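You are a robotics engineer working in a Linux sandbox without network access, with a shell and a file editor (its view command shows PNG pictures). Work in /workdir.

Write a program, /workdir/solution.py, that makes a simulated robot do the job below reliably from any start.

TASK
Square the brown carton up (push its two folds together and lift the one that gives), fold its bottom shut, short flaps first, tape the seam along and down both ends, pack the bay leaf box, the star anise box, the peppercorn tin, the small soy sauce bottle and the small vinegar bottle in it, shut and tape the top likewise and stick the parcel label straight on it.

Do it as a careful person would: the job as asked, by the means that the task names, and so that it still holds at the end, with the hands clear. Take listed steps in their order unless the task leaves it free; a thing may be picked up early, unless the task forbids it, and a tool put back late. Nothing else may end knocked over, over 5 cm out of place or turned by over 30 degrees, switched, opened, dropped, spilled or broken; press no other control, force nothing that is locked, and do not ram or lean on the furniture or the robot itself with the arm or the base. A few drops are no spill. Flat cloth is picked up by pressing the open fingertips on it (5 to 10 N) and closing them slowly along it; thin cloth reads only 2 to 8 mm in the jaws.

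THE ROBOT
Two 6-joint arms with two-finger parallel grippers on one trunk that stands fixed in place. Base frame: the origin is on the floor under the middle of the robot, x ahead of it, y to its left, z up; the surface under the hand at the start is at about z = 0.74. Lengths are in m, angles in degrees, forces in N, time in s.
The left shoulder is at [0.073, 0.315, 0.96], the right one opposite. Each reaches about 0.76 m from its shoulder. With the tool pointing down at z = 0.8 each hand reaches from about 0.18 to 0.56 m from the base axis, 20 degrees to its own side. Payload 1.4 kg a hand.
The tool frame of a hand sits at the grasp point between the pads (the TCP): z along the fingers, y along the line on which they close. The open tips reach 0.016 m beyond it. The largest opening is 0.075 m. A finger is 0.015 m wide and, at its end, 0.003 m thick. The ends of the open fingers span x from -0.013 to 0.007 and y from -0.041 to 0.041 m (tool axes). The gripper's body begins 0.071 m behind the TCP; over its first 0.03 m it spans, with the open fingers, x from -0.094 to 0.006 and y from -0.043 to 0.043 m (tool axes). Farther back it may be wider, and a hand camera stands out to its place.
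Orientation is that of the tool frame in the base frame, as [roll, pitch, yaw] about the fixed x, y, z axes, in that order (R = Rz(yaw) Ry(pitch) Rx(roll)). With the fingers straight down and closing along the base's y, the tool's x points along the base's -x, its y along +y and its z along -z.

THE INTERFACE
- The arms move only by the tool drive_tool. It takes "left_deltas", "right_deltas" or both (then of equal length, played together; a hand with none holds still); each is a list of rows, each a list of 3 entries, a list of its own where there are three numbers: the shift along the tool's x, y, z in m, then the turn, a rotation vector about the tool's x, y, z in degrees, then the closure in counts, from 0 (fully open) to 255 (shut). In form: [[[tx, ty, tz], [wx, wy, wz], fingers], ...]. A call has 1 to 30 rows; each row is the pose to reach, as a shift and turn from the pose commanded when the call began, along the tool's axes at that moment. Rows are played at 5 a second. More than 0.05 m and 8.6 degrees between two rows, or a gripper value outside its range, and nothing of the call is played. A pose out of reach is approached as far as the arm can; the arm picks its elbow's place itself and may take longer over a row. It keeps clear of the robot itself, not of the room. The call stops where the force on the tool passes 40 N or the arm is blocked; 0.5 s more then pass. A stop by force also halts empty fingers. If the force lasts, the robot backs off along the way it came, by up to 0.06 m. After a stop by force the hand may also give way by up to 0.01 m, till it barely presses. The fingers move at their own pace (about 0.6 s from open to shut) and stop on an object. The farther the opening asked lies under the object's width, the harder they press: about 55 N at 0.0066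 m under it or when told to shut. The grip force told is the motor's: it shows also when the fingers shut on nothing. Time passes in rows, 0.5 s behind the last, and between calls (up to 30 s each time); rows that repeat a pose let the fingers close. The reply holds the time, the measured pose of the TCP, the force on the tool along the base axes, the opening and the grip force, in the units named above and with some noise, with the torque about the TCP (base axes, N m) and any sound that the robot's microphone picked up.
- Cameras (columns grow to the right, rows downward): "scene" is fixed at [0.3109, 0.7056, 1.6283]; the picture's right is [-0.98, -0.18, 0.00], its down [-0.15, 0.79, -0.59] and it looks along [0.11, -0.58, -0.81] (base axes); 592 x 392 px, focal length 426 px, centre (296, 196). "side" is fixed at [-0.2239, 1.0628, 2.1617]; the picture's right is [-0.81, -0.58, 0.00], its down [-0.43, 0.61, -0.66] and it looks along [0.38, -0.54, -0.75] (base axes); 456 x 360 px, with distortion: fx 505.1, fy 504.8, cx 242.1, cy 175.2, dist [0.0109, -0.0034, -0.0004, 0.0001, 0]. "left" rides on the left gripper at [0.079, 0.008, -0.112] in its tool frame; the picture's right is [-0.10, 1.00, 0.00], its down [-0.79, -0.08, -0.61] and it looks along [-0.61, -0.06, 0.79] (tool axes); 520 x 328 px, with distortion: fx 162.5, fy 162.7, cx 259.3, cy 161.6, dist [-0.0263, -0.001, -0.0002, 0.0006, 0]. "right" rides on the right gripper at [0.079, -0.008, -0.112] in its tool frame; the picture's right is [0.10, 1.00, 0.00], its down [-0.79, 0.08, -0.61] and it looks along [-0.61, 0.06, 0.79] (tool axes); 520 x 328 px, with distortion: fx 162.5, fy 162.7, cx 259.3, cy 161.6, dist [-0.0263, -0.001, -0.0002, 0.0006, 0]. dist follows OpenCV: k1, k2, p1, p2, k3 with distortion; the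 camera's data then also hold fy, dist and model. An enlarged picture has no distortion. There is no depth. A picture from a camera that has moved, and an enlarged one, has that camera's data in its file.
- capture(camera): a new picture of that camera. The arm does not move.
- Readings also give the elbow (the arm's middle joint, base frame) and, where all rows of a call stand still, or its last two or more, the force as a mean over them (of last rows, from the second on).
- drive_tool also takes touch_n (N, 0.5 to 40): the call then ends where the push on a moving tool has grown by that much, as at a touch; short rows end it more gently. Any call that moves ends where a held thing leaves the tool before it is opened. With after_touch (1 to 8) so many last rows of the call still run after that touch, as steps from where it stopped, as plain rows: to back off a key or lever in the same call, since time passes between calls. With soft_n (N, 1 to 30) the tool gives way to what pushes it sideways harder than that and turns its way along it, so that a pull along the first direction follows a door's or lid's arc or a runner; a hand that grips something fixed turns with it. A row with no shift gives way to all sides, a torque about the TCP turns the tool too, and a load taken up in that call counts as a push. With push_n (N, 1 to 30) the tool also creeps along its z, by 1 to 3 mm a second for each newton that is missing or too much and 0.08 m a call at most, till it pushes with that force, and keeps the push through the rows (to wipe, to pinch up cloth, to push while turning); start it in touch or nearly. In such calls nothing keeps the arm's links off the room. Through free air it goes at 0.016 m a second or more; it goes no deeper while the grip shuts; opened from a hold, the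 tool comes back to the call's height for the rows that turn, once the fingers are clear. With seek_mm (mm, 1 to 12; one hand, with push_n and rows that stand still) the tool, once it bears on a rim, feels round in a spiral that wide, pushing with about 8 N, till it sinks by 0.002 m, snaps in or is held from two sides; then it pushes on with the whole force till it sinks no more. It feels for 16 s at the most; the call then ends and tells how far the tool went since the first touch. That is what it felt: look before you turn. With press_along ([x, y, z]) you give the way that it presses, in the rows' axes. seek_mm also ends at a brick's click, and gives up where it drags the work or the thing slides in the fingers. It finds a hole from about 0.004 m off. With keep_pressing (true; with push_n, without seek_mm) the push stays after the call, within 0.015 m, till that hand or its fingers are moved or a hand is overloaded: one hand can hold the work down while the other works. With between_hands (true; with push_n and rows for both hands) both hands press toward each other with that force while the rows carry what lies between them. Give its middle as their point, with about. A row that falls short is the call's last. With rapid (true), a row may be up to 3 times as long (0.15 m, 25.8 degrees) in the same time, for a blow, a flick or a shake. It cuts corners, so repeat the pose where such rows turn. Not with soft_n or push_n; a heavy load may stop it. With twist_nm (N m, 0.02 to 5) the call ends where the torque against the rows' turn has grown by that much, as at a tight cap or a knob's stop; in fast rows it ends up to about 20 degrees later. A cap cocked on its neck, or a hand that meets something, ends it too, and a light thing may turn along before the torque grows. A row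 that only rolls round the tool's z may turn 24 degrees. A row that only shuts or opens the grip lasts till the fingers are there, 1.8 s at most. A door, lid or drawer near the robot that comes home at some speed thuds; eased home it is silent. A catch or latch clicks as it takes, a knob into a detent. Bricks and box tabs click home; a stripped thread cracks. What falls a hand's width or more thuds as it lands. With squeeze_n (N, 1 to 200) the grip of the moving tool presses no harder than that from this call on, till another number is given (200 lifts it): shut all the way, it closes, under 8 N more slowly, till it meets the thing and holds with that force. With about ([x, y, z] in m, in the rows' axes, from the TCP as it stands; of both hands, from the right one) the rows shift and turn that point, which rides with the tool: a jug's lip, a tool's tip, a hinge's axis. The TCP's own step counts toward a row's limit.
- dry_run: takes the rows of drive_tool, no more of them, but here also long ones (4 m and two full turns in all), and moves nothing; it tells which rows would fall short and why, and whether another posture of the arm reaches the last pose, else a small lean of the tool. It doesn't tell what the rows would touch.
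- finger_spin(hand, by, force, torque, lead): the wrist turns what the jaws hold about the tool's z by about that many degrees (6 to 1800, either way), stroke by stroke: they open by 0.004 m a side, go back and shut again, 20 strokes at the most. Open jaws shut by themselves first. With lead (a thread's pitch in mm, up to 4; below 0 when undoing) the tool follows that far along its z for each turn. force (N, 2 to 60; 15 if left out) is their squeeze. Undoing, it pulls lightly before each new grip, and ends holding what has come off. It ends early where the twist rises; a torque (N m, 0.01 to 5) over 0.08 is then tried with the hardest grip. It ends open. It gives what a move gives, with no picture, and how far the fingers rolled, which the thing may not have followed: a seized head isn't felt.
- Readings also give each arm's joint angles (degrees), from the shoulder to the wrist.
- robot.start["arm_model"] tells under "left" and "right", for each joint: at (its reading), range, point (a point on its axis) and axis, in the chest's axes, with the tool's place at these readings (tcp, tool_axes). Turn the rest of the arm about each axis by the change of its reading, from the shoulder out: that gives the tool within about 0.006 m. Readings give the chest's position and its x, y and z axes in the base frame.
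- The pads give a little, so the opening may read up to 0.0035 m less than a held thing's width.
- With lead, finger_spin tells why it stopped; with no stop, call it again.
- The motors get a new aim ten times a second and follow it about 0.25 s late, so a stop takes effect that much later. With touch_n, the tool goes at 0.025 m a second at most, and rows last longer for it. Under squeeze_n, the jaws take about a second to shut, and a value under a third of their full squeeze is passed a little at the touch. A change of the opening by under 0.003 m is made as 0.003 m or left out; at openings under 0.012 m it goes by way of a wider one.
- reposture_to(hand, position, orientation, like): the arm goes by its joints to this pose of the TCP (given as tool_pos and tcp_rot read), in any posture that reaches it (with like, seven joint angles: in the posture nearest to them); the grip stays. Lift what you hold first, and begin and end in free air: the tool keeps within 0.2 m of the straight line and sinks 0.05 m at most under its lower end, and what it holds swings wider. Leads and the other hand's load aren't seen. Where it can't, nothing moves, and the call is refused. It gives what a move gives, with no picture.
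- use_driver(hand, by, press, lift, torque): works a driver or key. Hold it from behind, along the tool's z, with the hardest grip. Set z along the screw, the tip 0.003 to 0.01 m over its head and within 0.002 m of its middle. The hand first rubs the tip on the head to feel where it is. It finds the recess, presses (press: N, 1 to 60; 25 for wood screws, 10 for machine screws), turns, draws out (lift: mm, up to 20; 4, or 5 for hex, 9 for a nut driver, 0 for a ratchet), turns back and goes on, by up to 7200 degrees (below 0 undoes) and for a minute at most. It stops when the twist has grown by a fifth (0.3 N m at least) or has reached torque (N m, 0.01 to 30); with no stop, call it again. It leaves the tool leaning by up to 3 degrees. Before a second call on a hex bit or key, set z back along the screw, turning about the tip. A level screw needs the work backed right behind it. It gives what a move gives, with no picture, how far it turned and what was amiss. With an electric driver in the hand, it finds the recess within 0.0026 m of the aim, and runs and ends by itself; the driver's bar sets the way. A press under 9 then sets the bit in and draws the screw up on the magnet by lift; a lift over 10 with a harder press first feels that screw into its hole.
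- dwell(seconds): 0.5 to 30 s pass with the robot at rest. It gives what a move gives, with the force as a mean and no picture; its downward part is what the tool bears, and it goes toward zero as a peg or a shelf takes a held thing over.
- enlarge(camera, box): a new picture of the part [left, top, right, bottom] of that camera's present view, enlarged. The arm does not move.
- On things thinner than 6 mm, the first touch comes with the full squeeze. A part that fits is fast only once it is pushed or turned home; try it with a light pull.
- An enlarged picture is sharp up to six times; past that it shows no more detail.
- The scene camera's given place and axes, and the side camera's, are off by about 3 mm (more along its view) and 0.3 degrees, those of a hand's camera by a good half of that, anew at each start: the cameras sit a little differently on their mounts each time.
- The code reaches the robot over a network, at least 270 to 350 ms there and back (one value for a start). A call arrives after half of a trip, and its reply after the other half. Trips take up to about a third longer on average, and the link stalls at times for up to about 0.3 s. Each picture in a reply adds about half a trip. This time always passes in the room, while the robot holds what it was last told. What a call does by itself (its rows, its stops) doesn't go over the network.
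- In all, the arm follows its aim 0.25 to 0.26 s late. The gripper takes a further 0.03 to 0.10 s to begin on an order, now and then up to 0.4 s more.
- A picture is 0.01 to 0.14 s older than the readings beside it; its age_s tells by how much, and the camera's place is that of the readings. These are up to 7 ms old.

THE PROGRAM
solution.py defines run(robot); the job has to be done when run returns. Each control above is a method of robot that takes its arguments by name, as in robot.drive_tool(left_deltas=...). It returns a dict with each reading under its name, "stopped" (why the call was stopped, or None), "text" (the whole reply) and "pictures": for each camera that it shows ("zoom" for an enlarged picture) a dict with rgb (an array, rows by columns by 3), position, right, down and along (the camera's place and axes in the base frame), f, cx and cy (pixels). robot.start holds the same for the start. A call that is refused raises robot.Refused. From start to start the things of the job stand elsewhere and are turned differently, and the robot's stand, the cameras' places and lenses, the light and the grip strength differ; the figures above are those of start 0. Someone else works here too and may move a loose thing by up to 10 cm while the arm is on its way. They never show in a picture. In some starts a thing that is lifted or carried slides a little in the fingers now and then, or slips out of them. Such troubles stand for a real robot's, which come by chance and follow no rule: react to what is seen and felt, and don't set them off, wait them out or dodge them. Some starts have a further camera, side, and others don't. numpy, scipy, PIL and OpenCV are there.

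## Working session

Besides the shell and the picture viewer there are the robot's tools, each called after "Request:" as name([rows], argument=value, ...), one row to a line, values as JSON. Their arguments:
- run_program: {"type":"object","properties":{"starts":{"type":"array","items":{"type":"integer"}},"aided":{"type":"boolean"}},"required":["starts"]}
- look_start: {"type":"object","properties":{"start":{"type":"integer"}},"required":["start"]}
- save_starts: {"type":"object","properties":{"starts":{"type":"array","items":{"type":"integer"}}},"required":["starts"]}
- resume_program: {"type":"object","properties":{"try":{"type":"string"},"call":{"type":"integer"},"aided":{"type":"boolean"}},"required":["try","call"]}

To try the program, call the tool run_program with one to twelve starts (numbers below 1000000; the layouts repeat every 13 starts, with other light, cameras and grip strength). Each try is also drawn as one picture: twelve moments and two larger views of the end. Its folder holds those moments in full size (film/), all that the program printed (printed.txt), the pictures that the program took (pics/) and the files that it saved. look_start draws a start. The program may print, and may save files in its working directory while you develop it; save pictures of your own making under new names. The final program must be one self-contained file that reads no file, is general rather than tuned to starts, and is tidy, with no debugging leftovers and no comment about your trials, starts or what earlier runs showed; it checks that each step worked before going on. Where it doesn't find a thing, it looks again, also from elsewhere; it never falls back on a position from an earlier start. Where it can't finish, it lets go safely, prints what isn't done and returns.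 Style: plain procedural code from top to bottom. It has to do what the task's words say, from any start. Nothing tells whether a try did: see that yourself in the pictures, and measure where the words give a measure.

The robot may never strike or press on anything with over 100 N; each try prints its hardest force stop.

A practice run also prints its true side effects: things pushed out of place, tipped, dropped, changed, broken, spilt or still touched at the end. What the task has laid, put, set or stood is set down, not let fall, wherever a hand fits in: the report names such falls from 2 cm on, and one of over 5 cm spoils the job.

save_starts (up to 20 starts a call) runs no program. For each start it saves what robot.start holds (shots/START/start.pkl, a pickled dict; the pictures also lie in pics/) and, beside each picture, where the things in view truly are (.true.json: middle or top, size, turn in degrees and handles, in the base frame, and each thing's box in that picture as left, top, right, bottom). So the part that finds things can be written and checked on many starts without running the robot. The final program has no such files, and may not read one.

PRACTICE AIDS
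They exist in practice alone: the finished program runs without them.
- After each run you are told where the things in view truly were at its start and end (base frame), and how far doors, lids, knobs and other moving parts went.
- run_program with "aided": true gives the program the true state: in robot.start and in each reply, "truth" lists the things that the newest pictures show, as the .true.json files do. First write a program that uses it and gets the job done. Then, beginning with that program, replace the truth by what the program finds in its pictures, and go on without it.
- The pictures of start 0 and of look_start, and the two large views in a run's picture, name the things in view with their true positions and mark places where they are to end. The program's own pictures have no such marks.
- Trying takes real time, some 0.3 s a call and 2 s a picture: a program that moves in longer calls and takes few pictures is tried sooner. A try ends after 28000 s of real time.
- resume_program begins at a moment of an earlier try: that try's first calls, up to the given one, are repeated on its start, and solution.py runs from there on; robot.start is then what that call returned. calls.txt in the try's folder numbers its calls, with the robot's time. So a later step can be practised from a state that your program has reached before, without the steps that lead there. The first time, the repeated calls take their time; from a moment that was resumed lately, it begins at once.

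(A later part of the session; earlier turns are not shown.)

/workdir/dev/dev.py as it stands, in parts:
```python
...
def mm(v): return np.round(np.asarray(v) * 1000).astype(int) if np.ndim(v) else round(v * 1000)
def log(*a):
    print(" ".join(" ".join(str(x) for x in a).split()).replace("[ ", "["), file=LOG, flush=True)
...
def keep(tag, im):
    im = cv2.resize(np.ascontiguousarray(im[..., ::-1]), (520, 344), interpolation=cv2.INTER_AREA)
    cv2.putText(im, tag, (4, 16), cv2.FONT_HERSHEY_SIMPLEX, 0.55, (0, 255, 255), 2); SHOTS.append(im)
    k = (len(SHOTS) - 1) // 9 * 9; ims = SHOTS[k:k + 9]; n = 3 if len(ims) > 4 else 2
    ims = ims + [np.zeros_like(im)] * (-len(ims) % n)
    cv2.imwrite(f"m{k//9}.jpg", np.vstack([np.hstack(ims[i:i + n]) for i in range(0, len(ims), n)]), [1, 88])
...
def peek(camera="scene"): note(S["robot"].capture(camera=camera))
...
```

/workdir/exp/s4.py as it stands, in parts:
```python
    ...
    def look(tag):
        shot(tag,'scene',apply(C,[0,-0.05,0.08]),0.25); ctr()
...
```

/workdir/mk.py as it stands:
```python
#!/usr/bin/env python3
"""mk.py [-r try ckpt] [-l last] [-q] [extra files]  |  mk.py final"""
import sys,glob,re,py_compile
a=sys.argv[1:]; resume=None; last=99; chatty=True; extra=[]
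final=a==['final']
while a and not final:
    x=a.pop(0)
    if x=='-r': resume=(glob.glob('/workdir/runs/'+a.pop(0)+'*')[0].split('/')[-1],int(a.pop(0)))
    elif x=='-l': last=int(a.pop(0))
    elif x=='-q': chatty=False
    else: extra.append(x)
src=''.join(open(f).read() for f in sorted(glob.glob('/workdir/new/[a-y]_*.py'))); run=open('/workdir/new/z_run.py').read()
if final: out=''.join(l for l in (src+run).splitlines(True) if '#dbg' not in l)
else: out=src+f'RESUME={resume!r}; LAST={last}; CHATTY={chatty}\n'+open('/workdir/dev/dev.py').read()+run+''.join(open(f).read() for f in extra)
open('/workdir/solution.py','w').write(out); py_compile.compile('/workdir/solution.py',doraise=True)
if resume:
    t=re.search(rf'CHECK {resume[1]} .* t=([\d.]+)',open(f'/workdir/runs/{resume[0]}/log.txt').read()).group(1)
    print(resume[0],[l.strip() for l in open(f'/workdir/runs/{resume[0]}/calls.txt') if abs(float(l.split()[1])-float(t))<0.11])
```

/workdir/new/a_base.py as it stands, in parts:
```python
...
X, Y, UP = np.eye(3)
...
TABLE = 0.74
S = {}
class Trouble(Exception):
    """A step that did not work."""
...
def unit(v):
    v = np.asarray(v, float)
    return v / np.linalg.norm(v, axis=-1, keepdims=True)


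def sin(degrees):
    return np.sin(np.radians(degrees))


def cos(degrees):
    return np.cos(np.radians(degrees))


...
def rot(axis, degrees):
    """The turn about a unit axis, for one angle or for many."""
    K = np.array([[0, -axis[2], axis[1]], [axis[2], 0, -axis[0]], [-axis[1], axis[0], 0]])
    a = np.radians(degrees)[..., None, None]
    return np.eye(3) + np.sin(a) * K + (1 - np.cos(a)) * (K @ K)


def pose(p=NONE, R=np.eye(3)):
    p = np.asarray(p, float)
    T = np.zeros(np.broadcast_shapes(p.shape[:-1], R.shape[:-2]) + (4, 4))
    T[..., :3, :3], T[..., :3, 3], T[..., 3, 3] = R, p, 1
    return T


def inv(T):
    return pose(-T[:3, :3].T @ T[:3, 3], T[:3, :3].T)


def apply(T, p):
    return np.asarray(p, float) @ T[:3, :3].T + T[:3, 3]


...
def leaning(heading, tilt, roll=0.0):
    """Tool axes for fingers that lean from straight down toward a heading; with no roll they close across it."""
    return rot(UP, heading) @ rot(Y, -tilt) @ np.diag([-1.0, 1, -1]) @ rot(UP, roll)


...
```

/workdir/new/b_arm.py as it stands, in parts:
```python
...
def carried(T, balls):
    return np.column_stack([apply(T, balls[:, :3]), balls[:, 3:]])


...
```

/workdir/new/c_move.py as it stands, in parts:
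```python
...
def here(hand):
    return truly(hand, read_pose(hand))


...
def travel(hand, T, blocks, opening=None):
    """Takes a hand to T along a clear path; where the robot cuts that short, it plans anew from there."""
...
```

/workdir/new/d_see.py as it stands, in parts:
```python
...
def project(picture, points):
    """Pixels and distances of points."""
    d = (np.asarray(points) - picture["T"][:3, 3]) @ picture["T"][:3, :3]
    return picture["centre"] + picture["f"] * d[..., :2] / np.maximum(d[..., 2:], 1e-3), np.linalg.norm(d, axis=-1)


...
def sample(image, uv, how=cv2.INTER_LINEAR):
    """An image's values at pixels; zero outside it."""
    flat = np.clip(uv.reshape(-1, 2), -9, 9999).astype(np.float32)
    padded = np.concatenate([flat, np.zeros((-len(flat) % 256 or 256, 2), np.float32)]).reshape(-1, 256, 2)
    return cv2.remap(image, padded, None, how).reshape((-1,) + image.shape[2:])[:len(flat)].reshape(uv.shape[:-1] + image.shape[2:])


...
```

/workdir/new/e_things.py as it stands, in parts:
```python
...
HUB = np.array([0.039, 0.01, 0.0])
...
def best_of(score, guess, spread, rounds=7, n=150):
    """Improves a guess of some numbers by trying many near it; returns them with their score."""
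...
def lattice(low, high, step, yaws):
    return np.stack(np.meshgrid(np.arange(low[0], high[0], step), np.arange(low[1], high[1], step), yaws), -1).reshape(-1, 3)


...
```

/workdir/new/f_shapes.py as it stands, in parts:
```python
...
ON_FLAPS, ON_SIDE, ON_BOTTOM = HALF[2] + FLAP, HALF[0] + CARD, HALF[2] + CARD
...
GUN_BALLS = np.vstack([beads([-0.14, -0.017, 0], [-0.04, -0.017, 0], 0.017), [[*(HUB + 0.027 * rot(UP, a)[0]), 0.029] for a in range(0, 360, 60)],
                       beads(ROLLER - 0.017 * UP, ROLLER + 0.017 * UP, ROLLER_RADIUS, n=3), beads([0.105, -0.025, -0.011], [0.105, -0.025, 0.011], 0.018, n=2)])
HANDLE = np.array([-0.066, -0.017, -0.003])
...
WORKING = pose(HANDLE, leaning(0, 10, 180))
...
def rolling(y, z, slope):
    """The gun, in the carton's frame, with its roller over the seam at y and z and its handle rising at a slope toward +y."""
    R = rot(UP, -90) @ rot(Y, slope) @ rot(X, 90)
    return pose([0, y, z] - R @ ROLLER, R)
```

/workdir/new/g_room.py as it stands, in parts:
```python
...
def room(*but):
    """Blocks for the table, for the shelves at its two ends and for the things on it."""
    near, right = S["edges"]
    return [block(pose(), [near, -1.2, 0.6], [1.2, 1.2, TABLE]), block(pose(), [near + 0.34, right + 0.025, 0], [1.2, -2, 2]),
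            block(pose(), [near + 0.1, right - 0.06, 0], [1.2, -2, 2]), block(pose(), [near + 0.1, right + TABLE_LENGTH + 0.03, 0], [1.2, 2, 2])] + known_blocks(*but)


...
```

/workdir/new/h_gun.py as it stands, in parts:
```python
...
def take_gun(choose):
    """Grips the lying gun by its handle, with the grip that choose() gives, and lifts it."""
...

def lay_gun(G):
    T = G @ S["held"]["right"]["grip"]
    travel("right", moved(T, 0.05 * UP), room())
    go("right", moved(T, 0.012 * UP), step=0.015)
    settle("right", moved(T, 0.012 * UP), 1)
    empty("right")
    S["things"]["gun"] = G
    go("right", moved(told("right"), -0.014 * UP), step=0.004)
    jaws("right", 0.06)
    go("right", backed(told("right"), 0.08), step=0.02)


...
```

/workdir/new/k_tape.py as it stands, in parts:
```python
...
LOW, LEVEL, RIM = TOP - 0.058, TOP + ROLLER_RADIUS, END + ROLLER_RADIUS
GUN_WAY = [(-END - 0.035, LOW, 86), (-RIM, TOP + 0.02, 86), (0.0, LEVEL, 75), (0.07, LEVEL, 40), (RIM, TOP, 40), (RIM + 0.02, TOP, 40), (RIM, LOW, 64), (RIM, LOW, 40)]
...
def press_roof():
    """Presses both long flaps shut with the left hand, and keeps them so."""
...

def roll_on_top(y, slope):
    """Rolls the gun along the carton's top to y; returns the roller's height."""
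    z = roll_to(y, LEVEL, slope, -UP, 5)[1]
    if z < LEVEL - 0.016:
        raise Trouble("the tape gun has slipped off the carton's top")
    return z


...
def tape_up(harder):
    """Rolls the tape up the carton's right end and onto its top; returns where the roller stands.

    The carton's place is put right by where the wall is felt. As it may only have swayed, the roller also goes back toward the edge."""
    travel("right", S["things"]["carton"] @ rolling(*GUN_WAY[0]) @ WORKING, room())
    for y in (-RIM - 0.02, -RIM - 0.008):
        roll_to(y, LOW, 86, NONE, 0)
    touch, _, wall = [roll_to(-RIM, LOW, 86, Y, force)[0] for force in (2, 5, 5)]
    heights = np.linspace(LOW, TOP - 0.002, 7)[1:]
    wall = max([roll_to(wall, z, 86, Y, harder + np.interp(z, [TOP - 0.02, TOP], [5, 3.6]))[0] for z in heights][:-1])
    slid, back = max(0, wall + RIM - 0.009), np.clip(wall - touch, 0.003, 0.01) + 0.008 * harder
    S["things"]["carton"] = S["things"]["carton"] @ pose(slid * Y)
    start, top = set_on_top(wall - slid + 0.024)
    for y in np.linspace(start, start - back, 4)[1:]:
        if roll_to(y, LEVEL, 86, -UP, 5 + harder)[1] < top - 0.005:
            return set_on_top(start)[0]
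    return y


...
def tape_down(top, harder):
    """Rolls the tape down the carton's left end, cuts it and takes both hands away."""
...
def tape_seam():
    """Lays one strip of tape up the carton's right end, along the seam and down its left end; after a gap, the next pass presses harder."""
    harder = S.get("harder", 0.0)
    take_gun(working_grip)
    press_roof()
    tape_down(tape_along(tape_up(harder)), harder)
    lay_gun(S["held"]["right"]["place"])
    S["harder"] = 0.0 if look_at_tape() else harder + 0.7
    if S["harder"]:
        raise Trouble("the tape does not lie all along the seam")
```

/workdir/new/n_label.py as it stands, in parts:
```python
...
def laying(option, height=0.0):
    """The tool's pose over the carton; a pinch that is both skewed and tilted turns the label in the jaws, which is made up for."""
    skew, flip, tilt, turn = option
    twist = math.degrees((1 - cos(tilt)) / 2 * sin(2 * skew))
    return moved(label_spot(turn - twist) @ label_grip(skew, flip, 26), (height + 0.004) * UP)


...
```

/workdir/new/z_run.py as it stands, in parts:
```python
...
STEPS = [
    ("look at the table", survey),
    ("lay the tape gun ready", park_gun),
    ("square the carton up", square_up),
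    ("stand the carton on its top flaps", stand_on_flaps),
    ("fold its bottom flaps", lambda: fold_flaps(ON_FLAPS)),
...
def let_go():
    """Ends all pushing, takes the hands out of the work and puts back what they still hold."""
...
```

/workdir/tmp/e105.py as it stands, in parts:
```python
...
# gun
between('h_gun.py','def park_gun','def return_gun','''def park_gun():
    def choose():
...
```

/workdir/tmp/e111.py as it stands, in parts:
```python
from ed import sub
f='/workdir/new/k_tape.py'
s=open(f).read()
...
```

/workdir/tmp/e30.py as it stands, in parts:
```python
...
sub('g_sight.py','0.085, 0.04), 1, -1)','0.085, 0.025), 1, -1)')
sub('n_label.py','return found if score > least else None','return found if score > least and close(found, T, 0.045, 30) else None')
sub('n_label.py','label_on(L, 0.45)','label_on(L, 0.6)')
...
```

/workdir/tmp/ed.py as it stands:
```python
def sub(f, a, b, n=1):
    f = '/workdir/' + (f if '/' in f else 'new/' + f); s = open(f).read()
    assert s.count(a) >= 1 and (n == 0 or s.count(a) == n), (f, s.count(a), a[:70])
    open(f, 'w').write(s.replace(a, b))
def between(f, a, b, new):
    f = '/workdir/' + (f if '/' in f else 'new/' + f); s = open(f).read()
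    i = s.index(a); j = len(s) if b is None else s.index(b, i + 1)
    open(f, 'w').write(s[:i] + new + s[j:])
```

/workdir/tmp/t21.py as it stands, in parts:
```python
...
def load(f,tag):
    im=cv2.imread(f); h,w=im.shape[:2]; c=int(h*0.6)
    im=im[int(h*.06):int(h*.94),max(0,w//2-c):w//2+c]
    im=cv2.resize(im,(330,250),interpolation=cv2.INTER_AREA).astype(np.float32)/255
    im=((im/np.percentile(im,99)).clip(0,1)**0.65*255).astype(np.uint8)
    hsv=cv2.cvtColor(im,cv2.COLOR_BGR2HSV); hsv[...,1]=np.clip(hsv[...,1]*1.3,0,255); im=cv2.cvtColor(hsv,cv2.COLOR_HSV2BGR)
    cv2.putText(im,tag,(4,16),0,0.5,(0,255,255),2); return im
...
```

```bash
cd /workdir; for d in runs/10[5-9]_start*; do grep -q "CHECK 12" $d/log.txt 2>/dev/null && python3 - $d <<'E'
import sys,re
L=open(sys.argv[1]+'/log.txt').read().split('\n')
g=[l for l in L if l.startswith('label grip')][-1][11:]
on=[re.match(r'label on \[(-?\d+) (-?\d+)\] (\S+) (\S+)',l).groups() for l in L if l.startswith('label on')]
print(sys.argv[1][5:].replace('_start',' '),g.split(']')[0][1:],'|',' ; '.join(f"{o[2]}@{o[3]}" for o in on[1:-1]),'| end',on[-1][0],on[-1][1],on[-1][2])
E
done
```

```text
107 75 15 1 32 180 | 4.6@0.78 | end -9 6 -0.2
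107 76 15 1 32 180 | 36.5@0.57 | end -3 6 -1.1
107 77 0 -1 32 180 | 4.3@0.76 | end -6 0 2.2
107 82 45 1 32 180 | -2.7@0.82 | end -3 6 -2.3
107 86 75 1 40 180 | -1.1@0.87 | end -3 0 -3.2
107 88 30 1 32 180 | 0.8@0.82 | end -2 4 1.3
107 89 15 1 32 180 | -0.1@0.72 | end -7 6 1.3
107 90 0 -1 32 180 | 0.0@0.77 | end -4 0 1.0
107 99 -60 -1 24 0 | 1.4@0.84 | end 4 -4 0.1
108 100 0 -1 32 180 | 2.5@0.78 | end -3 -2 0.8
108 101 30 1 32 180 | 4.5@0.7 | end 0 4 -1.5
108 91 45 1 32 180 | -3.0@0.75 | end 2 4 -5.6
108 92 -30 -1 24 180 | -6.2@0.84 ; -0.9@0.8 | end -8 -6 1.5
108 93 45 1 32 180 | -4.1@0.87 | end -2 2 -3.6
108 94 30 1 32 180 | -2.8@0.68 | end -1 12 -4.0
108 96 30 1 32 180 | 0.2@0.71 | end 2 -3 -1.5
108 97 30 1 32 180 | 8.5@0.73 | end -7 3 2.4
108 98 30 1 24 180 | 8.5@0.68 | end -3 -1 1.4
109 130 45 1 32 180 | 9.6@0.69 | end -4 5 0.8
109 131 -30 -1 24 180 | -3.1@0.75 | end 5 4 -0.8
109 133 30 1 32 180 | -5.0@0.86 ; -4.6@0.88 | end -2 12 -5.4
109 134 30 1 32 180 | 0.4@0.63 | end -3 6 -0.6
109 135 15 1 24 180 | -1.3@0.8 | end -1 -2 -2.1
109 137 30 1 32 180 | 1.6@0.82 | end -1 1 1.4
109 138 75 1 40 180 | -2.1@0.89 | end 5 -3 -2.7
109 139 0 -1 32 180 | 1.8@0.84 | end 0 -2 2.9
109 141 15 1 32 180 | 3.3@0.77 | end -9 2 2.1
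109 142 30 1 32 180 | -2.4@0.77 | end -6 12 -4.0
```

```bash
cd /workdir; (cd tmp; python3 - <<'E'
from ed import sub
sub('n_label.py','twist = math.degrees((1 - cos(tilt)) / 2 * sin(2 * skew))','twist = math.degrees(0.3 * (1 - cos(tilt)) * sin(2 * skew))')
E
); cat > x/pivot.py <<'E'

def trial():
    out = []
    B = pose([0.45, -0.14, TABLE + ON_FLAPS], rot(UP, 50))
    for d in (0, 0, 5, -5, 12, -12, 0, 0):
        grip = pose(HANDLE, leaning(0, 10 + d, 180))
        try:
            take_gun(lambda: grip)
            for where in ("lifted", "upright"):
                if where == "upright": travel("right", B @ rolling(*GUN_WAY[0]) @ WORKING, room())
                p = look("right"); D["recent"] = {}; peek("scene"); t = D["recent"].get("red tape gun")
                G = here("right") @ inv(grip); true = None
                if t:
                    way = unit(np.array(t["centre"]) - t["handles"][0]) @ G[:3, :3]
                    true = math.degrees(math.asin(way[2])), mm(apply(inv(G), t["centre"] + D["shift"]))
                log("pivot", d, where, true)
                out.append(dict(d=d, where=where, picture={k: v for k, v in p.items() if k != "colours"}, here=here("right"), true=true, wood=S["wood"]))
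                if d in (0, 12, -12) and len(out) in (1, 2, 9, 10, 11, 12): keep(f"{d} {where}", p["rgb"])
            lay_gun(S["held"]["right"]["place"])
        except Trouble as t:
            log("FAILED", d, t); let_go()
    pickle.dump(out, open("pivot.pkl", "wb"))
STEPS[2] = ("try", trial)
E
./mk.py -l 2 x/pivot.py
```

```text
(no output)
```

Request:
run_program(starts=[96,1009,92,1003], aided=true)

```text
start 96: the program ran to its end; ended at 483 s after 225 calls; force stops 0; side effects: none; picture: runs/112_start96/film.png
truly, at the start (base frame, m): brown carton middle [0.398, 0.0, 0.742], turned -98.0 degrees; bay leaf box middle [0.588, 0.371, 0.76], turned 159.0 degrees; brown carton inside top [0.354, 0.007, 0.818], turned -98.0 degrees; star anise box middle [0.542, 0.249, 0.764], turned 159.0 degrees; peppercorn tin middle [0.451, 0.241, 0.772], turned 159.0 degrees; small soy sauce bottle middle [0.523, 0.438, 0.784], turned 159.0 degrees; small vinegar bottle middle [0.486, 0.34, 0.784], turned 159.0 degrees; parcel label middle [0.444, -0.51, 0.815], turned -90.0 degrees; brown carton back bottom flap middle [0.289, -0.135, 0.751], turned to 0.0 degrees (shut 90.0, open 0.0); brown carton right bottom flap middle [0.288, -0.171, 0.744], turned to -0.0 degrees (shut 90.0, open 0.0); brown carton back wall middle [0.377, -0.148, 0.751], turned to 178.0 degrees (shut 90.0, open 0.0); brown carton front bottom flap middle [0.31, 0.013, 0.742], turned to 0.0 degrees (shut 90.0, open 0.0); brown carton left bottom flap middle [0.319, 0.047, 0.748], turned to 0.0 degrees (shut 90.0, open 0.0); brown carton right wall middle [0.372, -0.183, 0.744], turned to 2.0 degrees (shut 90.0, open 0.0); brown carton left wall middle [0.403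, 0.035, 0.748], turned to 2.0 degrees (shut 90.0, open 0.0); brown carton back top flap middle [0.465, -0.161, 0.751], turned to 0.0 degrees (shut 90.0, open 0.0)
truly, at the end (base frame, m): brown carton middle [0.398, 0.0, 0.742], turned -98.0 degrees; bay leaf box middle [0.588, 0.371, 0.76], turned 159.0 degrees; brown carton inside top [0.354, 0.007, 0.818], turned -98.0 degrees; star anise box middle [0.542, 0.249, 0.764], turned 159.0 degrees; peppercorn tin middle [0.451, 0.241, 0.772], turned 159.0 degrees; small soy sauce bottle middle [0.523, 0.438, 0.784], turned 159.0 degrees; small vinegar bottle middle [0.486, 0.34, 0.784], turned 159.0 degrees; parcel label middle [0.444, -0.51, 0.815], turned -90.0 degrees; red tape gun middle [0.329, -0.645, 0.769], turned 4.0 degrees; label feeder middle [0.47, -0.51, 0.777], turned -90.0 degrees; goods tray middle [0.526, 0.325, 0.746], turned 159.0 degrees; brown carton left bottom flap middle [0.319, 0.047, 0.748], turned to 0.0 degrees (shut 90.0, open 0.0); brown carton left wall middle [0.403, 0.035, 0.748], turned to 2.0 degrees (shut 90.0, open 0.0); brown carton front bottom flap middle [0.31, 0.013, 0.742], turned to 0.0 degrees (shut 90.0, open 0.0); brown carton left top flap middle [0.487, 0.023, 0.748], turned to 0.0 degrees (shut 90.0, open 0.0)
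truly, parts that move: brown carton back bottom flap turns from 90 (shut) to 0 (open) degrees: 0 at the start, 0 to 0 on the way, 0 at the end; brown carton right bottom flap turns from 90 (shut) to 0 (open) degrees: -0 at the start, -0 to -0 on the way, -0 at the end; brown carton back wall turns from 90 (shut) to 0 (open) degrees: 178 at the start, 178 to 178 on the way, 178 at the end; brown carton front bottom flap turns from 90 (shut) to 0 (open) degrees: 0 at the start, 0 to 0 on the way, 0 at the end; brown carton left bottom flap turns from 90 (shut) to 0 (open) degrees: 0 at the start, 0 to 0 on the way, 0 at the end; brown carton right wall turns from 90 (shut) to 0 (open) degrees: 2 at the start, 2 to 2 on the way, 2 at the end; brown carton left wall turns from 90 (shut) to 0 (open) degrees: 2 at the start, 2 to 2 on the way, 2 at the end; brown carton back top flap turns from 90 (shut) to 0 (open) degrees: 0 at the start, 0 to 0 on the way, 0 at the end
The carton is packed, taped and labelled.

start 1009: the program ran to its end; ended at 502 s after 220 calls; force stops 0; side effects: none; picture: runs/112_start1009/film.png
truly, at the start (base frame, m): brown carton middle [0.41, 0.2, 0.742], turned -90.0 degrees; bay leaf box middle [0.483, 0.465, 0.76], turned 18.0 degrees; brown carton inside top [0.365, 0.2, 0.818], turned -90.0 degrees; star anise box middle [0.443, 0.589, 0.764], turned 18.0 degrees; peppercorn tin middle [0.509, 0.652, 0.772], turned 18.0 degrees; small soy sauce bottle middle [0.575, 0.452, 0.784], turned 18.0 degrees; small vinegar bottle middle [0.543, 0.553, 0.784], turned 18.0 degrees; parcel label middle [0.389, -0.308, 0.815], turned -101.0 degrees; brown carton back bottom flap middle [0.321, 0.05, 0.751],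 turned to 0.0 degrees (shut 90.0, open 0.0); brown carton back wall middle [0.41, 0.05, 0.751], turned to 178.0 degrees (shut 90.0, open 0.0); red tape gun middle [0.409, -0.12, 0.769], turned -7.0 degrees; brown carton front bottom flap middle [0.321, 0.2, 0.742], turned to 0.0 degrees (shut 90.0, open 0.0); brown carton back top flap middle [0.499, 0.05, 0.751], turned to 0.0 degrees (shut 90.0, open 0.0); brown carton left bottom flap middle [0.325, 0.235, 0.748], turned to 0.0 degrees (shut 90.0, open 0.0); brown carton left wall middle [0.41, 0.235, 0.748], turned to 2.0 degrees (shut 90.0, open 0.0); brown carton front top flap middle [0.499, 0.2, 0.742], turned to 0.0 degrees (shut 90.0, open 0.0)
truly, at the end (base frame, m): brown carton middle [0.41, 0.2, 0.742], turned -90.0 degrees; bay leaf box middle [0.483, 0.465, 0.76], turned 18.0 degrees; brown carton inside top [0.365, 0.2, 0.818], turned -90.0 degrees; star anise box middle [0.443, 0.589, 0.764], turned 18.0 degrees; peppercorn tin middle [0.509, 0.652, 0.772], turned 18.0 degrees; small soy sauce bottle middle [0.575, 0.452, 0.784], turned 18.0 degrees; small vinegar bottle middle [0.543, 0.553, 0.784], turned 18.0 degrees; parcel label middle [0.389, -0.308, 0.815], turned -101.0 degrees; red tape gun middle [0.3, -0.456, 0.769], turned 30.0 degrees; brown carton left bottom flap middle [0.325, 0.236, 0.748], turned to 0.0 degrees (shut 90.0, open 0.0); label feeder middle [0.414, -0.313, 0.777], turned -101.0 degrees; brown carton front bottom flap middle [0.321, 0.2, 0.742], turned to 0.0 degrees (shut 90.0, open 0.0); brown carton left wall middle [0.41, 0.236, 0.748], turned to 2.0 degrees (shut 90.0, open 0.0); brown carton left top flap middle [0.495, 0.236, 0.748], turned to 0.0 degrees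 (shut 90.0, open 0.0); brown carton front top flap middle [0.499, 0.2, 0.742], turned to 0.0 degrees (shut 90.0, open 0.0); brown carton back bottom flap middle [0.321, 0.051, 0.751], turned to 0.0 degrees (shut 90.0, open 0.0)
truly, parts that move: brown carton back bottom flap turns from 90 (shut) to 0 (open) degrees: 0 at the start, 0 to 0 on the way, 0 at the end; brown carton back wall turns from 90 (shut) to 0 (open) degrees: 178 at the start, 178 to 178 on the way, 178 at the end; brown carton front bottom flap turns from 90 (shut) to 0 (open) degrees: 0 at the start, 0 to 0 on the way, 0 at the end; brown carton back top flap turns from 90 (shut) to 0 (open) degrees: 0 at the start, 0 to 0 on the way, 0 at the end; brown carton left bottom flap turns from 90 (shut) to 0 (open) degrees: 0 at the start, 0 to 0 on the way, 0 at the end; brown carton left wall turns from 90 (shut) to 0 (open) degrees: 2 at the start, 2 to 2 on the way, 2 at the end; brown carton front top flap turns from 90 (shut) to 0 (open) degrees: 0 at the start, 0 to 0 on the way, 0 at the end; brown carton left top flap turns from 90 (shut) to 0 (open) degrees: 0 at the start, 0 to 0 on the way, 0 at the end
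The carton is packed, taped and labelled.

start 92: the program ran to its end; ended at 494 s after 232 calls; force stops 0; side effects: none; picture: runs/112_start92/film.png
truly, at the start (base frame, m): bay leaf box middle [0.564, 0.352, 0.76], turned 41.0 degrees; brown carton inside top [0.47, 0.102, 0.818], turned -90.0 degrees; star anise box middle [0.479, 0.451, 0.764], turned 41.0 degrees; peppercorn tin middle [0.515, 0.535, 0.772], turned 41.0 degrees; small soy sauce bottle middle [0.653, 0.377, 0.784], turned 41.0 degrees; small vinegar bottle middle [0.585, 0.456, 0.784], turned 41.0 degrees; parcel label middle [0.494, -0.41, 0.815], turned -90.0 degrees; brown carton back bottom flap middle [0.425, -0.048, 0.751], turned to 0.0 degrees (shut 90.0, open 0.0); brown carton front bottom flap middle [0.426, 0.102, 0.742], turned to 0.0 degrees (shut 90.0, open 0.0); brown carton left bottom flap middle [0.43, 0.137, 0.748], turned to 0.0 degrees (shut 90.0, open 0.0); brown carton back wall middle [0.514, -0.048, 0.751], turned to 178.0 degrees (shut 90.0, open 0.0); red tape gun middle [0.462, -0.25, 0.769], turned 9.0 degrees; brown carton left wall middle [0.515, 0.137, 0.748], turned to 2.0 degrees (shut 90.0, open 0.0); brown carton back top flap middle [0.603, -0.049, 0.751], turned to 0.0 degrees (shut 90.0, open 0.0); brown carton front top flap middle [0.604, 0.101, 0.742], turned to 0.0 degrees (shut 90.0, open 0.0); brown carton left top flap middle [0.6, 0.136, 0.748], turned to 0.0 degrees (shut 90.0, open 0.0)
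truly, at the end (base frame, m): bay leaf box middle [0.564, 0.352, 0.76], turned 41.0 degrees; brown carton inside top [0.47, 0.102, 0.818], turned -90.0 degrees; star anise box middle [0.479, 0.451, 0.764], turned 41.0 degrees; peppercorn tin middle [0.515, 0.535, 0.772], turned 41.0 degrees; small soy sauce bottle middle [0.653, 0.377, 0.784], turned 41.0 degrees; small vinegar bottle middle [0.585, 0.456, 0.784], turned 41.0 degrees; parcel label middle [0.494, -0.41, 0.815], turned -90.0 degrees; red tape gun middle [0.32, -0.536, 0.769], turned 22.0 degrees; label feeder middle [0.52, -0.41, 0.777], turned -90.0 degrees; brown carton left bottom flap middle [0.43, 0.137, 0.748], turned to 0.0 degrees (shut 90.0, open 0.0); brown carton front bottom flap middle [0.426, 0.102, 0.742], turned to 0.0 degrees (shut 90.0, open 0.0); goods tray middle [0.553, 0.429, 0.746], turned 41.0 degrees; brown carton left wall middle [0.515, 0.137, 0.748], turned to 2.0 degrees (shut 90.0, open 0.0)
truly, parts that move: brown carton back bottom flap turns from 90 (shut) to 0 (open) degrees: 0 at the start, 0 to 0 on the way, 0 at the end; brown carton front bottom flap turns from 90 (shut) to 0 (open) degrees: 0 at the start, 0 to 0 on the way, 0 at the end; brown carton left bottom flap turns from 90 (shut) to 0 (open) degrees: 0 at the start, 0 to 0 on the way, 0 at the end; brown carton back wall turns from 90 (shut) to 0 (open) degrees: 178 at the start, 178 to 178 on the way, 178 at the end; brown carton left wall turns from 90 (shut) to 0 (open) degrees: 2 at the start, 2 to 2 on the way, 2 at the end; brown carton back top flap turns from 90 (shut) to 0 (open) degrees: 0 at the start, 0 to 0 on the way, 0 at the end; brown carton front top flap turns from 90 (shut) to 0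 (open) degrees: 0 at the start, 0 to 0 on the way, 0 at the end; brown carton left top flap turns from 90 (shut) to 0 (open) degrees: 0 at the start, 0 to 0 on the way, 0 at the end
The carton is packed, taped and labelled.

start 1003: the program ran to its end; ended at 482 s after 219 calls; force stops 0; side effects: none; picture: runs/112_start1003/film.png
truly, at the start (base frame, m): bay leaf box middle [0.653, 0.414, 0.76], turned 132.0 degrees; brown carton inside top [0.465, 0.1, 0.818], turned -90.0 degrees; star anise box middle [0.556, 0.327, 0.764], turned 132.0 degrees; peppercorn tin middle [0.472, 0.36, 0.772], turned 132.0 degrees; small soy sauce bottle middle [0.625, 0.503, 0.784], turned 132.0 degrees; small vinegar bottle middle [0.548, 0.433, 0.784], turned 132.0 degrees; parcel label middle [0.477, -0.403, 0.815], turned -99.0 degrees; brown carton back bottom flap middle [0.421, -0.05, 0.751], turned to 0.0 degrees (shut 90.0, open 0.0); brown carton front bottom flap middle [0.421, 0.1, 0.742], turned to 0.0 degrees (shut 90.0, open 0.0); brown carton left bottom flap middle [0.425, 0.135, 0.748], turned to 0.0 degrees (shut 90.0, open 0.0); brown carton back wall middle [0.51, -0.05, 0.751], turned to 178.0 degrees (shut 90.0, open 0.0); brown carton right wall middle [0.51, -0.085, 0.744], turned to 2.0 degrees (shut 90.0, open 0.0); brown carton left wall middle [0.51, 0.135, 0.748], turned to 2.0 degrees (shut 90.0, open 0.0); brown carton back top flap middle [0.599, -0.05, 0.751], turned to 0.0 degrees (shut 90.0, open 0.0); brown carton front top flap middle [0.599, 0.1, 0.742], turned to 0.0 degrees (shut 90.0, open 0.0); red tape gun middle [0.53, -0.259, 0.769], turned 0.0 degrees
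truly, at the end (base frame, m): bay leaf box middle [0.653, 0.414, 0.76], turned 132.0 degrees; brown carton inside top [0.465, 0.1, 0.818], turned -90.0 degrees; star anise box middle [0.556, 0.327, 0.764], turned 132.0 degrees; peppercorn tin middle [0.472, 0.36, 0.772], turned 132.0 degrees; small soy sauce bottle middle [0.625, 0.503, 0.784], turned 132.0 degrees; small vinegar bottle middle [0.548, 0.433, 0.784], turned 132.0 degrees; parcel label middle [0.477, -0.403, 0.815], turned -99.0 degrees; red tape gun middle [0.373, -0.57, 0.769], turned 21.0 degrees; label feeder middle [0.502, -0.407, 0.777], turned -99.0 degrees; brown carton left bottom flap middle [0.425, 0.135, 0.748], turned to 0.0 degrees (shut 90.0, open 0.0); brown carton front bottom flap middle [0.421, 0.1, 0.742], turned to 0.0 degrees (shut 90.0, open 0.0); brown carton left wall middle [0.51, 0.135, 0.748], turned to 2.0 degrees (shut 90.0, open 0.0); goods tray middle [0.576, 0.402, 0.746], turned 132.0 degrees
truly, parts that move: brown carton back bottom flap turns from 90 (shut) to 0 (open) degrees: 0 at the start, 0 to 0 on the way, 0 at the end; brown carton front bottom flap turns from 90 (shut) to 0 (open) degrees: 0 at the start, 0 to 0 on the way, 0 at the end; brown carton left bottom flap turns from 90 (shut) to 0 (open) degrees: 0 at the start, 0 to 0 on the way, 0 at the end; brown carton back wall turns from 90 (shut) to 0 (open) degrees: 178 at the start, 178 to 178 on the way, 178 at the end; brown carton right wall turns from 90 (shut) to 0 (open) degrees: 2 at the start, 2 to 2 on the way, 2 at the end; brown carton left wall turns from 90 (shut) to 0 (open) degrees: 2 at the start, 2 to 2 on the way, 2 at the end; brown carton back top flap turns from 90 (shut) to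 0 (open) degrees: 0 at the start, 0 to 0 on the way, 0 at the end; brown carton front top flap turns from 90 (shut) to 0 (open) degrees: 0 at the start, 0 to 0 on the way, 0 at the end
The carton is packed, taped and labelled.
```

```bash
cd /workdir; for s in 96 1009 92 1003; do echo "$s: $(grep '^pivot\|FAILED' runs/112_start$s/log.txt | sed -E 's/pivot (-?[0-9]+) (.).*\((-?[0-9]+\.[0-9]).*/\1\2=\3/; s/pivot (-?[0-9]+) (.).* None/\1\2=?/' | tr '\n' ' ')"; done
```

```text
96: 0l=-0.3 0u=-1.7 0l=-0.5 0u=-1.5 5l=-0.1 5u=-0.4 -5l=-0.7 -5u=-5.0 12l=-0.3 12u=-0.9 -12l=-0.3 -12u=-0.9 0l=-0.4 0u=-4.2 0l=-1.0 0u=-1.3 
1009: 0l=-0.9 0u=-5.4 0l=-0.6 0u=-0.2 5l=-0.0 5u=-0.0 -5l=-0.6 -5u=-0.3 12l=0.4 12u=0.7 -12l=-0.9 -12u=-0.8 0l=0.1 0u=0.5 0l=-0.7 0u=-7.3 
92: 0l=-0.5 0u=-0.4 0l=-0.4 0u=-0.0 5l=-0.1 5u=0.1 -5l=-0.7 -5u=-0.4 12l=-0.2 12u=-0.0 -12l=-0.4 -12u=-0.5 0l=-0.1 0u=-0.5 0l=-0.3 0u=-0.1 
1003: 0l=-0.6 0u=-1.7 0l=-0.9 0u=-4.2 5l=-0.1 5u=-0.8 -5l=-0.5 -5u=-1.5 12l=-0.1 12u=-4.0 -12l=-0.8 -12u=-1.5 0l=-0.1 0u=-0.5 0l=-0.0 0u=-0.8 
```

View /workdir/runs/112_start96/m0.jpg

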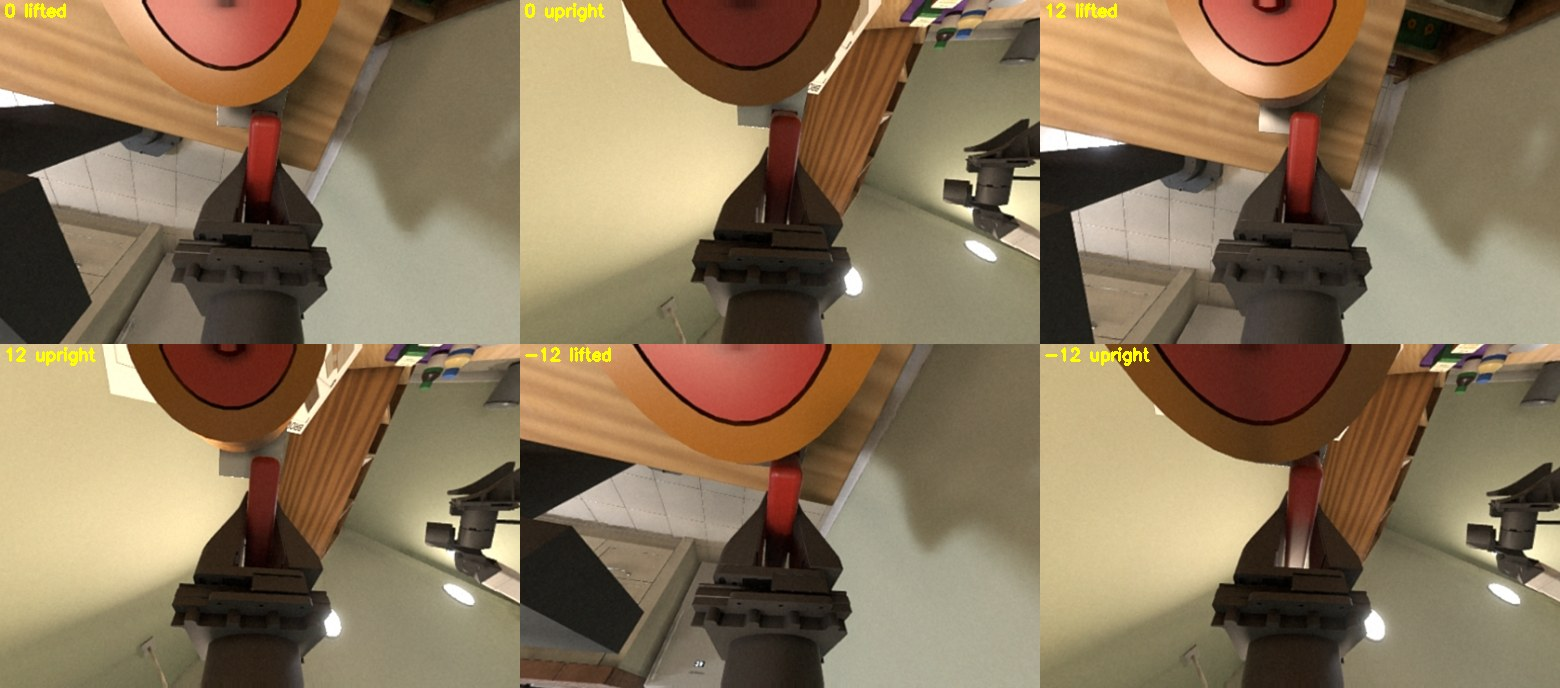

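```bash
cd /workdir/tmp; cat > t23.py <<'E'
from nl import *
def fit(picture, T, r=0.038, z=0.0275):
    shade = np.log(cv2.GaussianBlur(picture["rgb"].max(2).astype(np.float32), (0, 0), 1.3) + 10)
    rings = np.array([HUB + z * UP + radius * rot(UP, a)[0] for radius in (r-0.003, r, r+0.003) for a in range(120, 241, 4)])
    def score(numbers):
        G = T @ inv(WORKING) @ pose(HANDLE + numbers[:, :3] * (X + Y), rot(Y, numbers[:, 2])) @ pose(-HANDLE)
        inner, ring, outer = sample(shade, project(picture, G[:, None, :3, 3] + rings @ G[:, :3, :3].transpose(0, 2, 1))[0]).reshape(len(G), 3, -1).transpose(1, 0, 2)
        return np.clip(np.minimum(inner, outer) - ring, 0, 0.5).mean(1)
    tries = lattice((-0.012, -0.004), (0.012, 0.004), 0.001, np.arange(-24, 25, 1.5))
    return best_of(score, tries[score(tries).argmax()], [0.001, 0.001, 1.0], 4)
if __name__=='__main__':
  for r,z in ((0.037,0.028),(0.038,0.027),(0.038,0.025),(0.039,0.026)):
    E=[]
    for s in (96,1009,92,1003):
        for o in pickle.load(open(f'/workdir/runs/112_start{s}/pivot.pkl','rb')):
            t=time.time(); n,sc=fit(o['picture'],o['here'],r,z)
            E.append([s,o['d'],o['true'][0],*(n*[1e3,1e3,1]),sc,time.time()-t])
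    E=np.array(E); A=np.c_[E[:,1],E[:,2],np.ones(len(E))]; c=np.linalg.lstsq(A,E[:,5],rcond=None)[0]; res=E[:,5]-A@c
    print(r,z,'coef',c,'sd',res.std().round(2),'max',np.abs(res).max().round(1),'dx',E[:,3].mean().round(1),E[:,3].std().round(1),'dy',E[:,4].mean().round(1),E[:,4].std().round(1),'score',E[:,6].min().round(2),E[:,6].mean().round(2),'t',E[:,7].mean().round(2),[res[E[:,0]==s].mean().round(1) for s in (96,1009,92,1003)])
E
OMP_NUM_THREADS=1 python3 t23.py | sed 's/np.float64//g'; sed -n '/^def inv/,/^$/p;/^def leaning/,/^$/p;/^def lattice/,/^$/p' ../new/[ae]_*.py
```

```text
0.037 0.028 coef [ 0.96  -1.409  0.099] sd 2.87 max 11.8 dx -1.7 3.2 dy -0.5 0.9 score 0.44 0.49 t 0.04 [(-2.1), (1.9), (-1.4), (1.6)]
0.038 0.027 coef [ 0.994 -1.338  1.186] sd 2.55 max 7.6 dx -1.0 3.2 dy 0.1 0.9 score 0.44 0.49 t 0.04 [(-2.0), (1.4), (-1.0), (1.6)]
0.038 0.025 coef [ 0.989 -1.256 -0.151] sd 2.72 max 8.6 dx -0.3 3.3 dy 0.1 0.9 score 0.44 0.49 t 0.04 [(-2.1), (1.7), (-1.4), (1.8)]
0.039 0.026 coef [ 1.035 -1.232  2.537] sd 2.83 max 8.7 dx -0.3 3.4 dy 0.6 0.9 score 0.44 0.49 t 0.04 [(-2.2), (1.8), (-1.3), (1.7)]
def inv(T):
    return pose(-T[:3, :3].T @ T[:3, 3], T[:3, :3].T)

def leaning(heading, tilt, roll=0.0):
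    """Tool axes for fingers that lean from straight down toward a heading; with no roll they close across it."""
    return rot(UP, heading) @ rot(Y, -tilt) @ np.diag([-1.0, 1, -1]) @ rot(UP, roll)

def lattice(low, high, step, yaws):
    return np.stack(np.meshgrid(np.arange(low[0], high[0], step), np.arange(low[1], high[1], step), yaws), -1).reshape(-1, 3)
```

```bash
cd /workdir/tmp; cat > t24.py <<'E'
from t23 import *
def fit2(picture, T, span=60, r=0.037, z=0.028, w=0.0025, blur=1.0):
    shade = np.log(cv2.GaussianBlur(picture["rgb"].max(2).astype(np.float32), (0, 0), blur) + 10)
    rings = np.array([HUB + z * UP + radius * rot(UP, a)[0] for radius in (r-w, r, r+w) for a in range(180-span, 181+span, 3)])
    def score(numbers):
        G = T @ inv(WORKING) @ pose(HANDLE + numbers[:, :3] * (X + Y), rot(Y, numbers[:, 2])) @ pose(-HANDLE)
        inner, ring, outer = sample(shade, project(picture, G[:, None, :3, 3] + rings @ G[:, :3, :3].transpose(0, 2, 1))[0]).reshape(len(G), 3, -1).transpose(1, 0, 2)
        return np.sqrt(np.maximum(np.minimum(inner, outer) - ring, 0)).mean(1)
    tries = lattice((-0.012, -0.004), (0.012, 0.004), 0.0007, np.arange(-24, 25, 1.5))
    return best_of(score, tries[score(tries).argmax()], [0.0007, 0.0007, 1.5], 6)
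data={s:pickle.load(open(f'/workdir/runs/112_start{s}/pivot.pkl','rb')) for s in (96,1009,92,1003)}
for span in (60,80,100):
    E=np.array([[s,o['d'],o['true'][0],*(n*[1e3,1e3,1]),sc] for s in data for o in data[s] for n,sc in [fit2(o['picture'],o['here'],span)]])
    A=np.c_[E[:,1],E[:,2],np.ones(len(E))]; c=np.linalg.lstsq(A,E[:,5],rcond=None)[0]; res=E[:,5]-(E[:,1]-E[:,2])
    dif=(E[1::2,5]-E[::2,5])+(E[1::2,2]-E[::2,2])
    print(span,'coef',c,'sd',res.std().round(2),'mean',res.mean().round(1),'max',np.abs(res).max().round(1),'dx',E[:,3].mean().round(1),E[:,3].std().round(1),'score',E[:,6].min().round(2),[float(res[E[:,0]==s].mean().round(1)) for s in data],'diff sd',dif.std().round(2))
    if span==80:
        for s in data: print('  ',s,res[E[:,0]==s].round(1),'\n      dx',E[E[:,0]==s,3].round().astype(int))
E
OMP_NUM_THREADS=1 python3 t24.py
```

```text
60 coef [ 0.938 -1.25  -0.782] sd 2.22 mean -0.5 max 9.5 dx -1.2 3.5 score 0.8 [-2.8, 1.2, -1.5, 0.9] diff sd 1.61
80 coef [ 0.966 -1.334 -0.223] sd 2.47 mean 0.1 max 10.7 dx -1.5 3.5 score 0.64 [-2.4, 2.2, -1.2, 1.7] diff sd 1.96
   96 [-1.9 -3.  -1.8 -2.7 -2.3 -0.4 -2.2 -2.5 -3.4 -4.3 -2.  -3.3 -2.  -1.1 -2.1 -2.7] 
      dx [-2 -2  2  2  4  4  0  4 -4 -4  1  2  0  1 -1  0]
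   1009 [ 0.7 10.7  2.4  2.3  2.3  2.1 -0.   1.6 -0.8  0.4  1.3  2.1  4.   4.4 -0.1  1.3] 
      dx [ 0  7 -6 -6  1  2 -5 -7 -5 -1 -7 -8  2  2 -3 -3]
   92 [-0.8 -0.7 -2.2 -2.4 -1.3 -1.5 -1.3 -0.8 -1.8 -2.1 -1.2 -0.3 -0.3 -1.  -0.5 -0.3] 
      dx [ 3  3 -1  0 -3 -3 -4 -3 -2 -1  1 -1 -6 -6  1  2]
   1003 [ 4.2  3.3  4.1  3.9  0.9  0.6  0.7  1.4  0.8 -1.1  1.6  0.7  1.4  1.5  2.2  1.2] 
      dx [ 3  4  1  1 -4 -4 -4 -5 -7 -6 -4 -4 -6 -6 -2 -1]
100 coef [ 0.966 -1.256 -0.252] sd 2.28 mean -0.0 max 9.4 dx -1.5 3.5 score 0.51 [-2.2, 1.9, -1.2, 1.5] diff sd 1.92
```

```bash
cd /workdir/tmp; python3 - <<'E'
from ed import sub
sub('h_gun.py','''def lay_gun(G):''','''def gun_droop():
    """By how much the gun's nose has sunk in the working grip, as the dark ring round its hub shows in the right hand's picture; 0 if it does not show."""
    picture = look("right")
    shade = np.log(cv2.GaussianBlur(picture["rgb"].max(2).astype(np.float32), (0, 0), 1) + 10)
    rings = np.array([HUB + 0.028 * UP + radius * rot(UP, a)[0] for radius in (0.0345, 0.037, 0.0395) for a in range(120, 241, 3)])

    def darkness(numbers):
        G = here("right") @ inv(WORKING) @ pose(HANDLE + numbers[:, :3] * (X + Y), rot(Y, numbers[:, 2])) @ pose(-HANDLE)
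        inner, ring, outer = np.split(sample(shade, project(picture, G[:, None, :3, 3] + rings @ G[:, :3, :3].transpose(0, 2, 1))[0]), 3, 1)
        return np.sqrt(np.maximum(np.minimum(inner, outer) - ring, 0)).mean(1)

    tries = lattice((-0.014, -0.004), (0.014, 0.004), 0.0007, np.arange(-12, 25, 1.5))
    best, score = best_of(darkness, tries[darkness(tries).argmax()], [0.0007, 0.0007, 1.5], 6)
    log("  droop", mm(best[:2]), best[2].round(1), score.round(2))  #dbg
    return best[2] * (score > 0.45)


def lay_gun(G):''')
sub('k_tape.py','''def roll_on_top(y, slope):''','''def bring_gun():
    """Takes the gun to the carton's right end while the left hand keeps the flaps shut; a gun that has sunk in the fingers is gripped anew."""
    for tries in range(4):
        take_gun(working_grip)
        level = np.clip(gun_droop(), -3.5, 3.5)
        if tries == 0:
            press_roof()
        travel("right", S["things"]["carton"] @ rolling(*GUN_WAY[0]) @ WORKING, room())
        droop, held = gun_droop() - level, S["held"]["right"]
        if droop < 3 + tries / 2:
            return
        held["grip"] = pose(HANDLE, rot(Y, -droop) @ WORKING[:3, :3])
        S["load"]["right"] = carried(inv(held["grip"]), GUN_BALLS)
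        lay_gun(held["place"])
    raise Trouble("the tape gun does not stay put in the fingers")


def roll_on_top(y, slope):''')
sub('k_tape.py','''    travel("right", S["things"]["carton"] @ rolling(*GUN_WAY[0]) @ WORKING, room())
    for y in (-RIM - 0.02''','''    for y in (-RIM - 0.02''')
sub('k_tape.py','''    take_gun(working_grip)
    press_roof()
    tape_down(''','''    bring_gun()
    tape_down(''')
E
cat > t25.py <<'E'
from nl import *
log=lambda *a:None
import nl
nl.log=log
print(np.abs(pose(HANDLE, rot(Y, -7) @ WORKING[:3, :3])-pose(HANDLE,leaning(0,17,180))).max())
for s in (96,1009,92,1003):
    out=[]
    for o in pickle.load(open(f'/workdir/runs/112_start{s}/pivot.pkl','rb')):
        nl.look=lambda c:o['picture']; nl.here=lambda h:o['here']
        t=time.time(); out.append(nl.gun_droop()-o['d']); t=time.time()-t
    print(s,np.round(np.array(out[1::2])-out[::2],1),round(t,2))
E
OMP_NUM_THREADS=1 python3 t25.py; sed -n 1,200p fake.py | grep -n "look\b\|def look\|glance\|tape_shows\|look_at_tape" | head
```

```text
5.551115123125783e-17
96 [ 0.2  0.1  0.1  2.9 -0.3 -0.4  4.  -1.4] 0.11
1009 [12.6 -0.1 -0.3  0.6  0.6  0.2 -0.1  7.2] 0.12
92 [ 1.4 -0.6 -0.5 -0.  -0.6  0.1  0.  -0.1] 0.11
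1003 [ 2.2  3.6  0.3  0.7  2.6 -0.  -0.3 -0. ] 0.12
13:record_gun=record=shot=keep=after_call=carton_seen=after_look=lambda *a,**k:None
15:glance=lambda *a,**k:[]
16:tape_shows=lambda *a:np.zeros(3)
```

```bash
cd /workdir; grep '^pivot' runs/112_start1009/log.txt | sed -n '1,4p;15,16p' | sed 's/array//'; sed -i 's/if droop < 3 + tries \/ 2:/if droop < 2.5 + tries \/ 2:/' new/k_tape.py; sed -i 's/^tape_shows=lambda \*a:np.zeros(3)/tape_shows=lambda *a:np.zeros(3); gun_droop=lambda:0.0/' tmp/fake.py; cd tmp; python3 - <<'E'
import pickle,cv2,numpy as np
d=pickle.load(open('/workdir/runs/112_start1009/pivot.pkl','rb'))
cv2.imwrite('mont.jpg',np.hstack([d[k]['picture']['rgb'][:260,130:430,::-1] for k in (0,1,14,15)]))
E
```

```text
pivot 0 lifted (-0.9398543770079018, ([3, 2, -1]))
pivot 0 upright (-5.492346855449504, ([15, 1, -2]))
pivot 0 lifted (-0.6041703874464149, ([-2, 1, -3]))
pivot 0 upright (-0.2662487779468631, ([3, 0, 2]))
pivot 0 lifted (-0.7133598510353306, ([0, 2, 0]))
pivot 0 upright (-7.3537269456356995, ([5, 1, -4]))
```

View /workdir/tmp/mont.jpg

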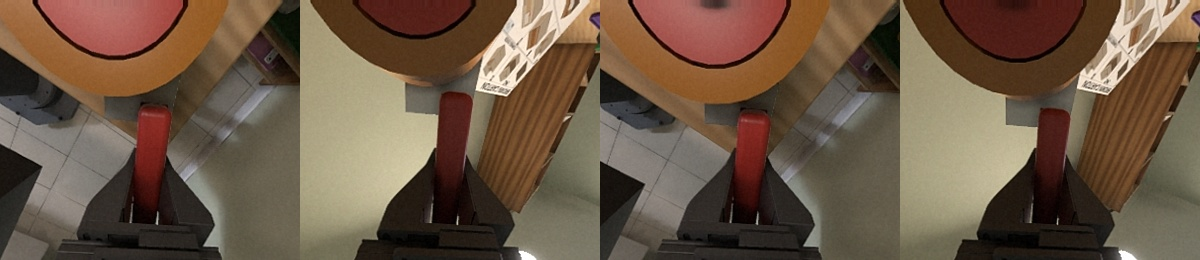

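```bash
cd /workdir; sed -i 's/rot(Y, -droop) @ WORKING/rot(Y, -0.7 * droop) @ WORKING/' new/k_tape.py; OMP_NUM_THREADS=1 timeout 500 python3 tmp/fake.py 0 2>&1 | tail -4 | cut -c1-200; ./mk.py -q
```

```text
== layout 0 
 7 t=277 n=154 cpu=5 staging room 0.85 | staging [382 400] | staging room 0.84 | staging [407 425] | staging room 1.0 | staging [407 -100]
     ! take_good 0.08 left 0/2 q=[ -2. 64. 65. 12. 124. 35.] room=35 block6:2@[ 3 26 14] block10:72@link13 block3:154@[ 85  0 -119]
```

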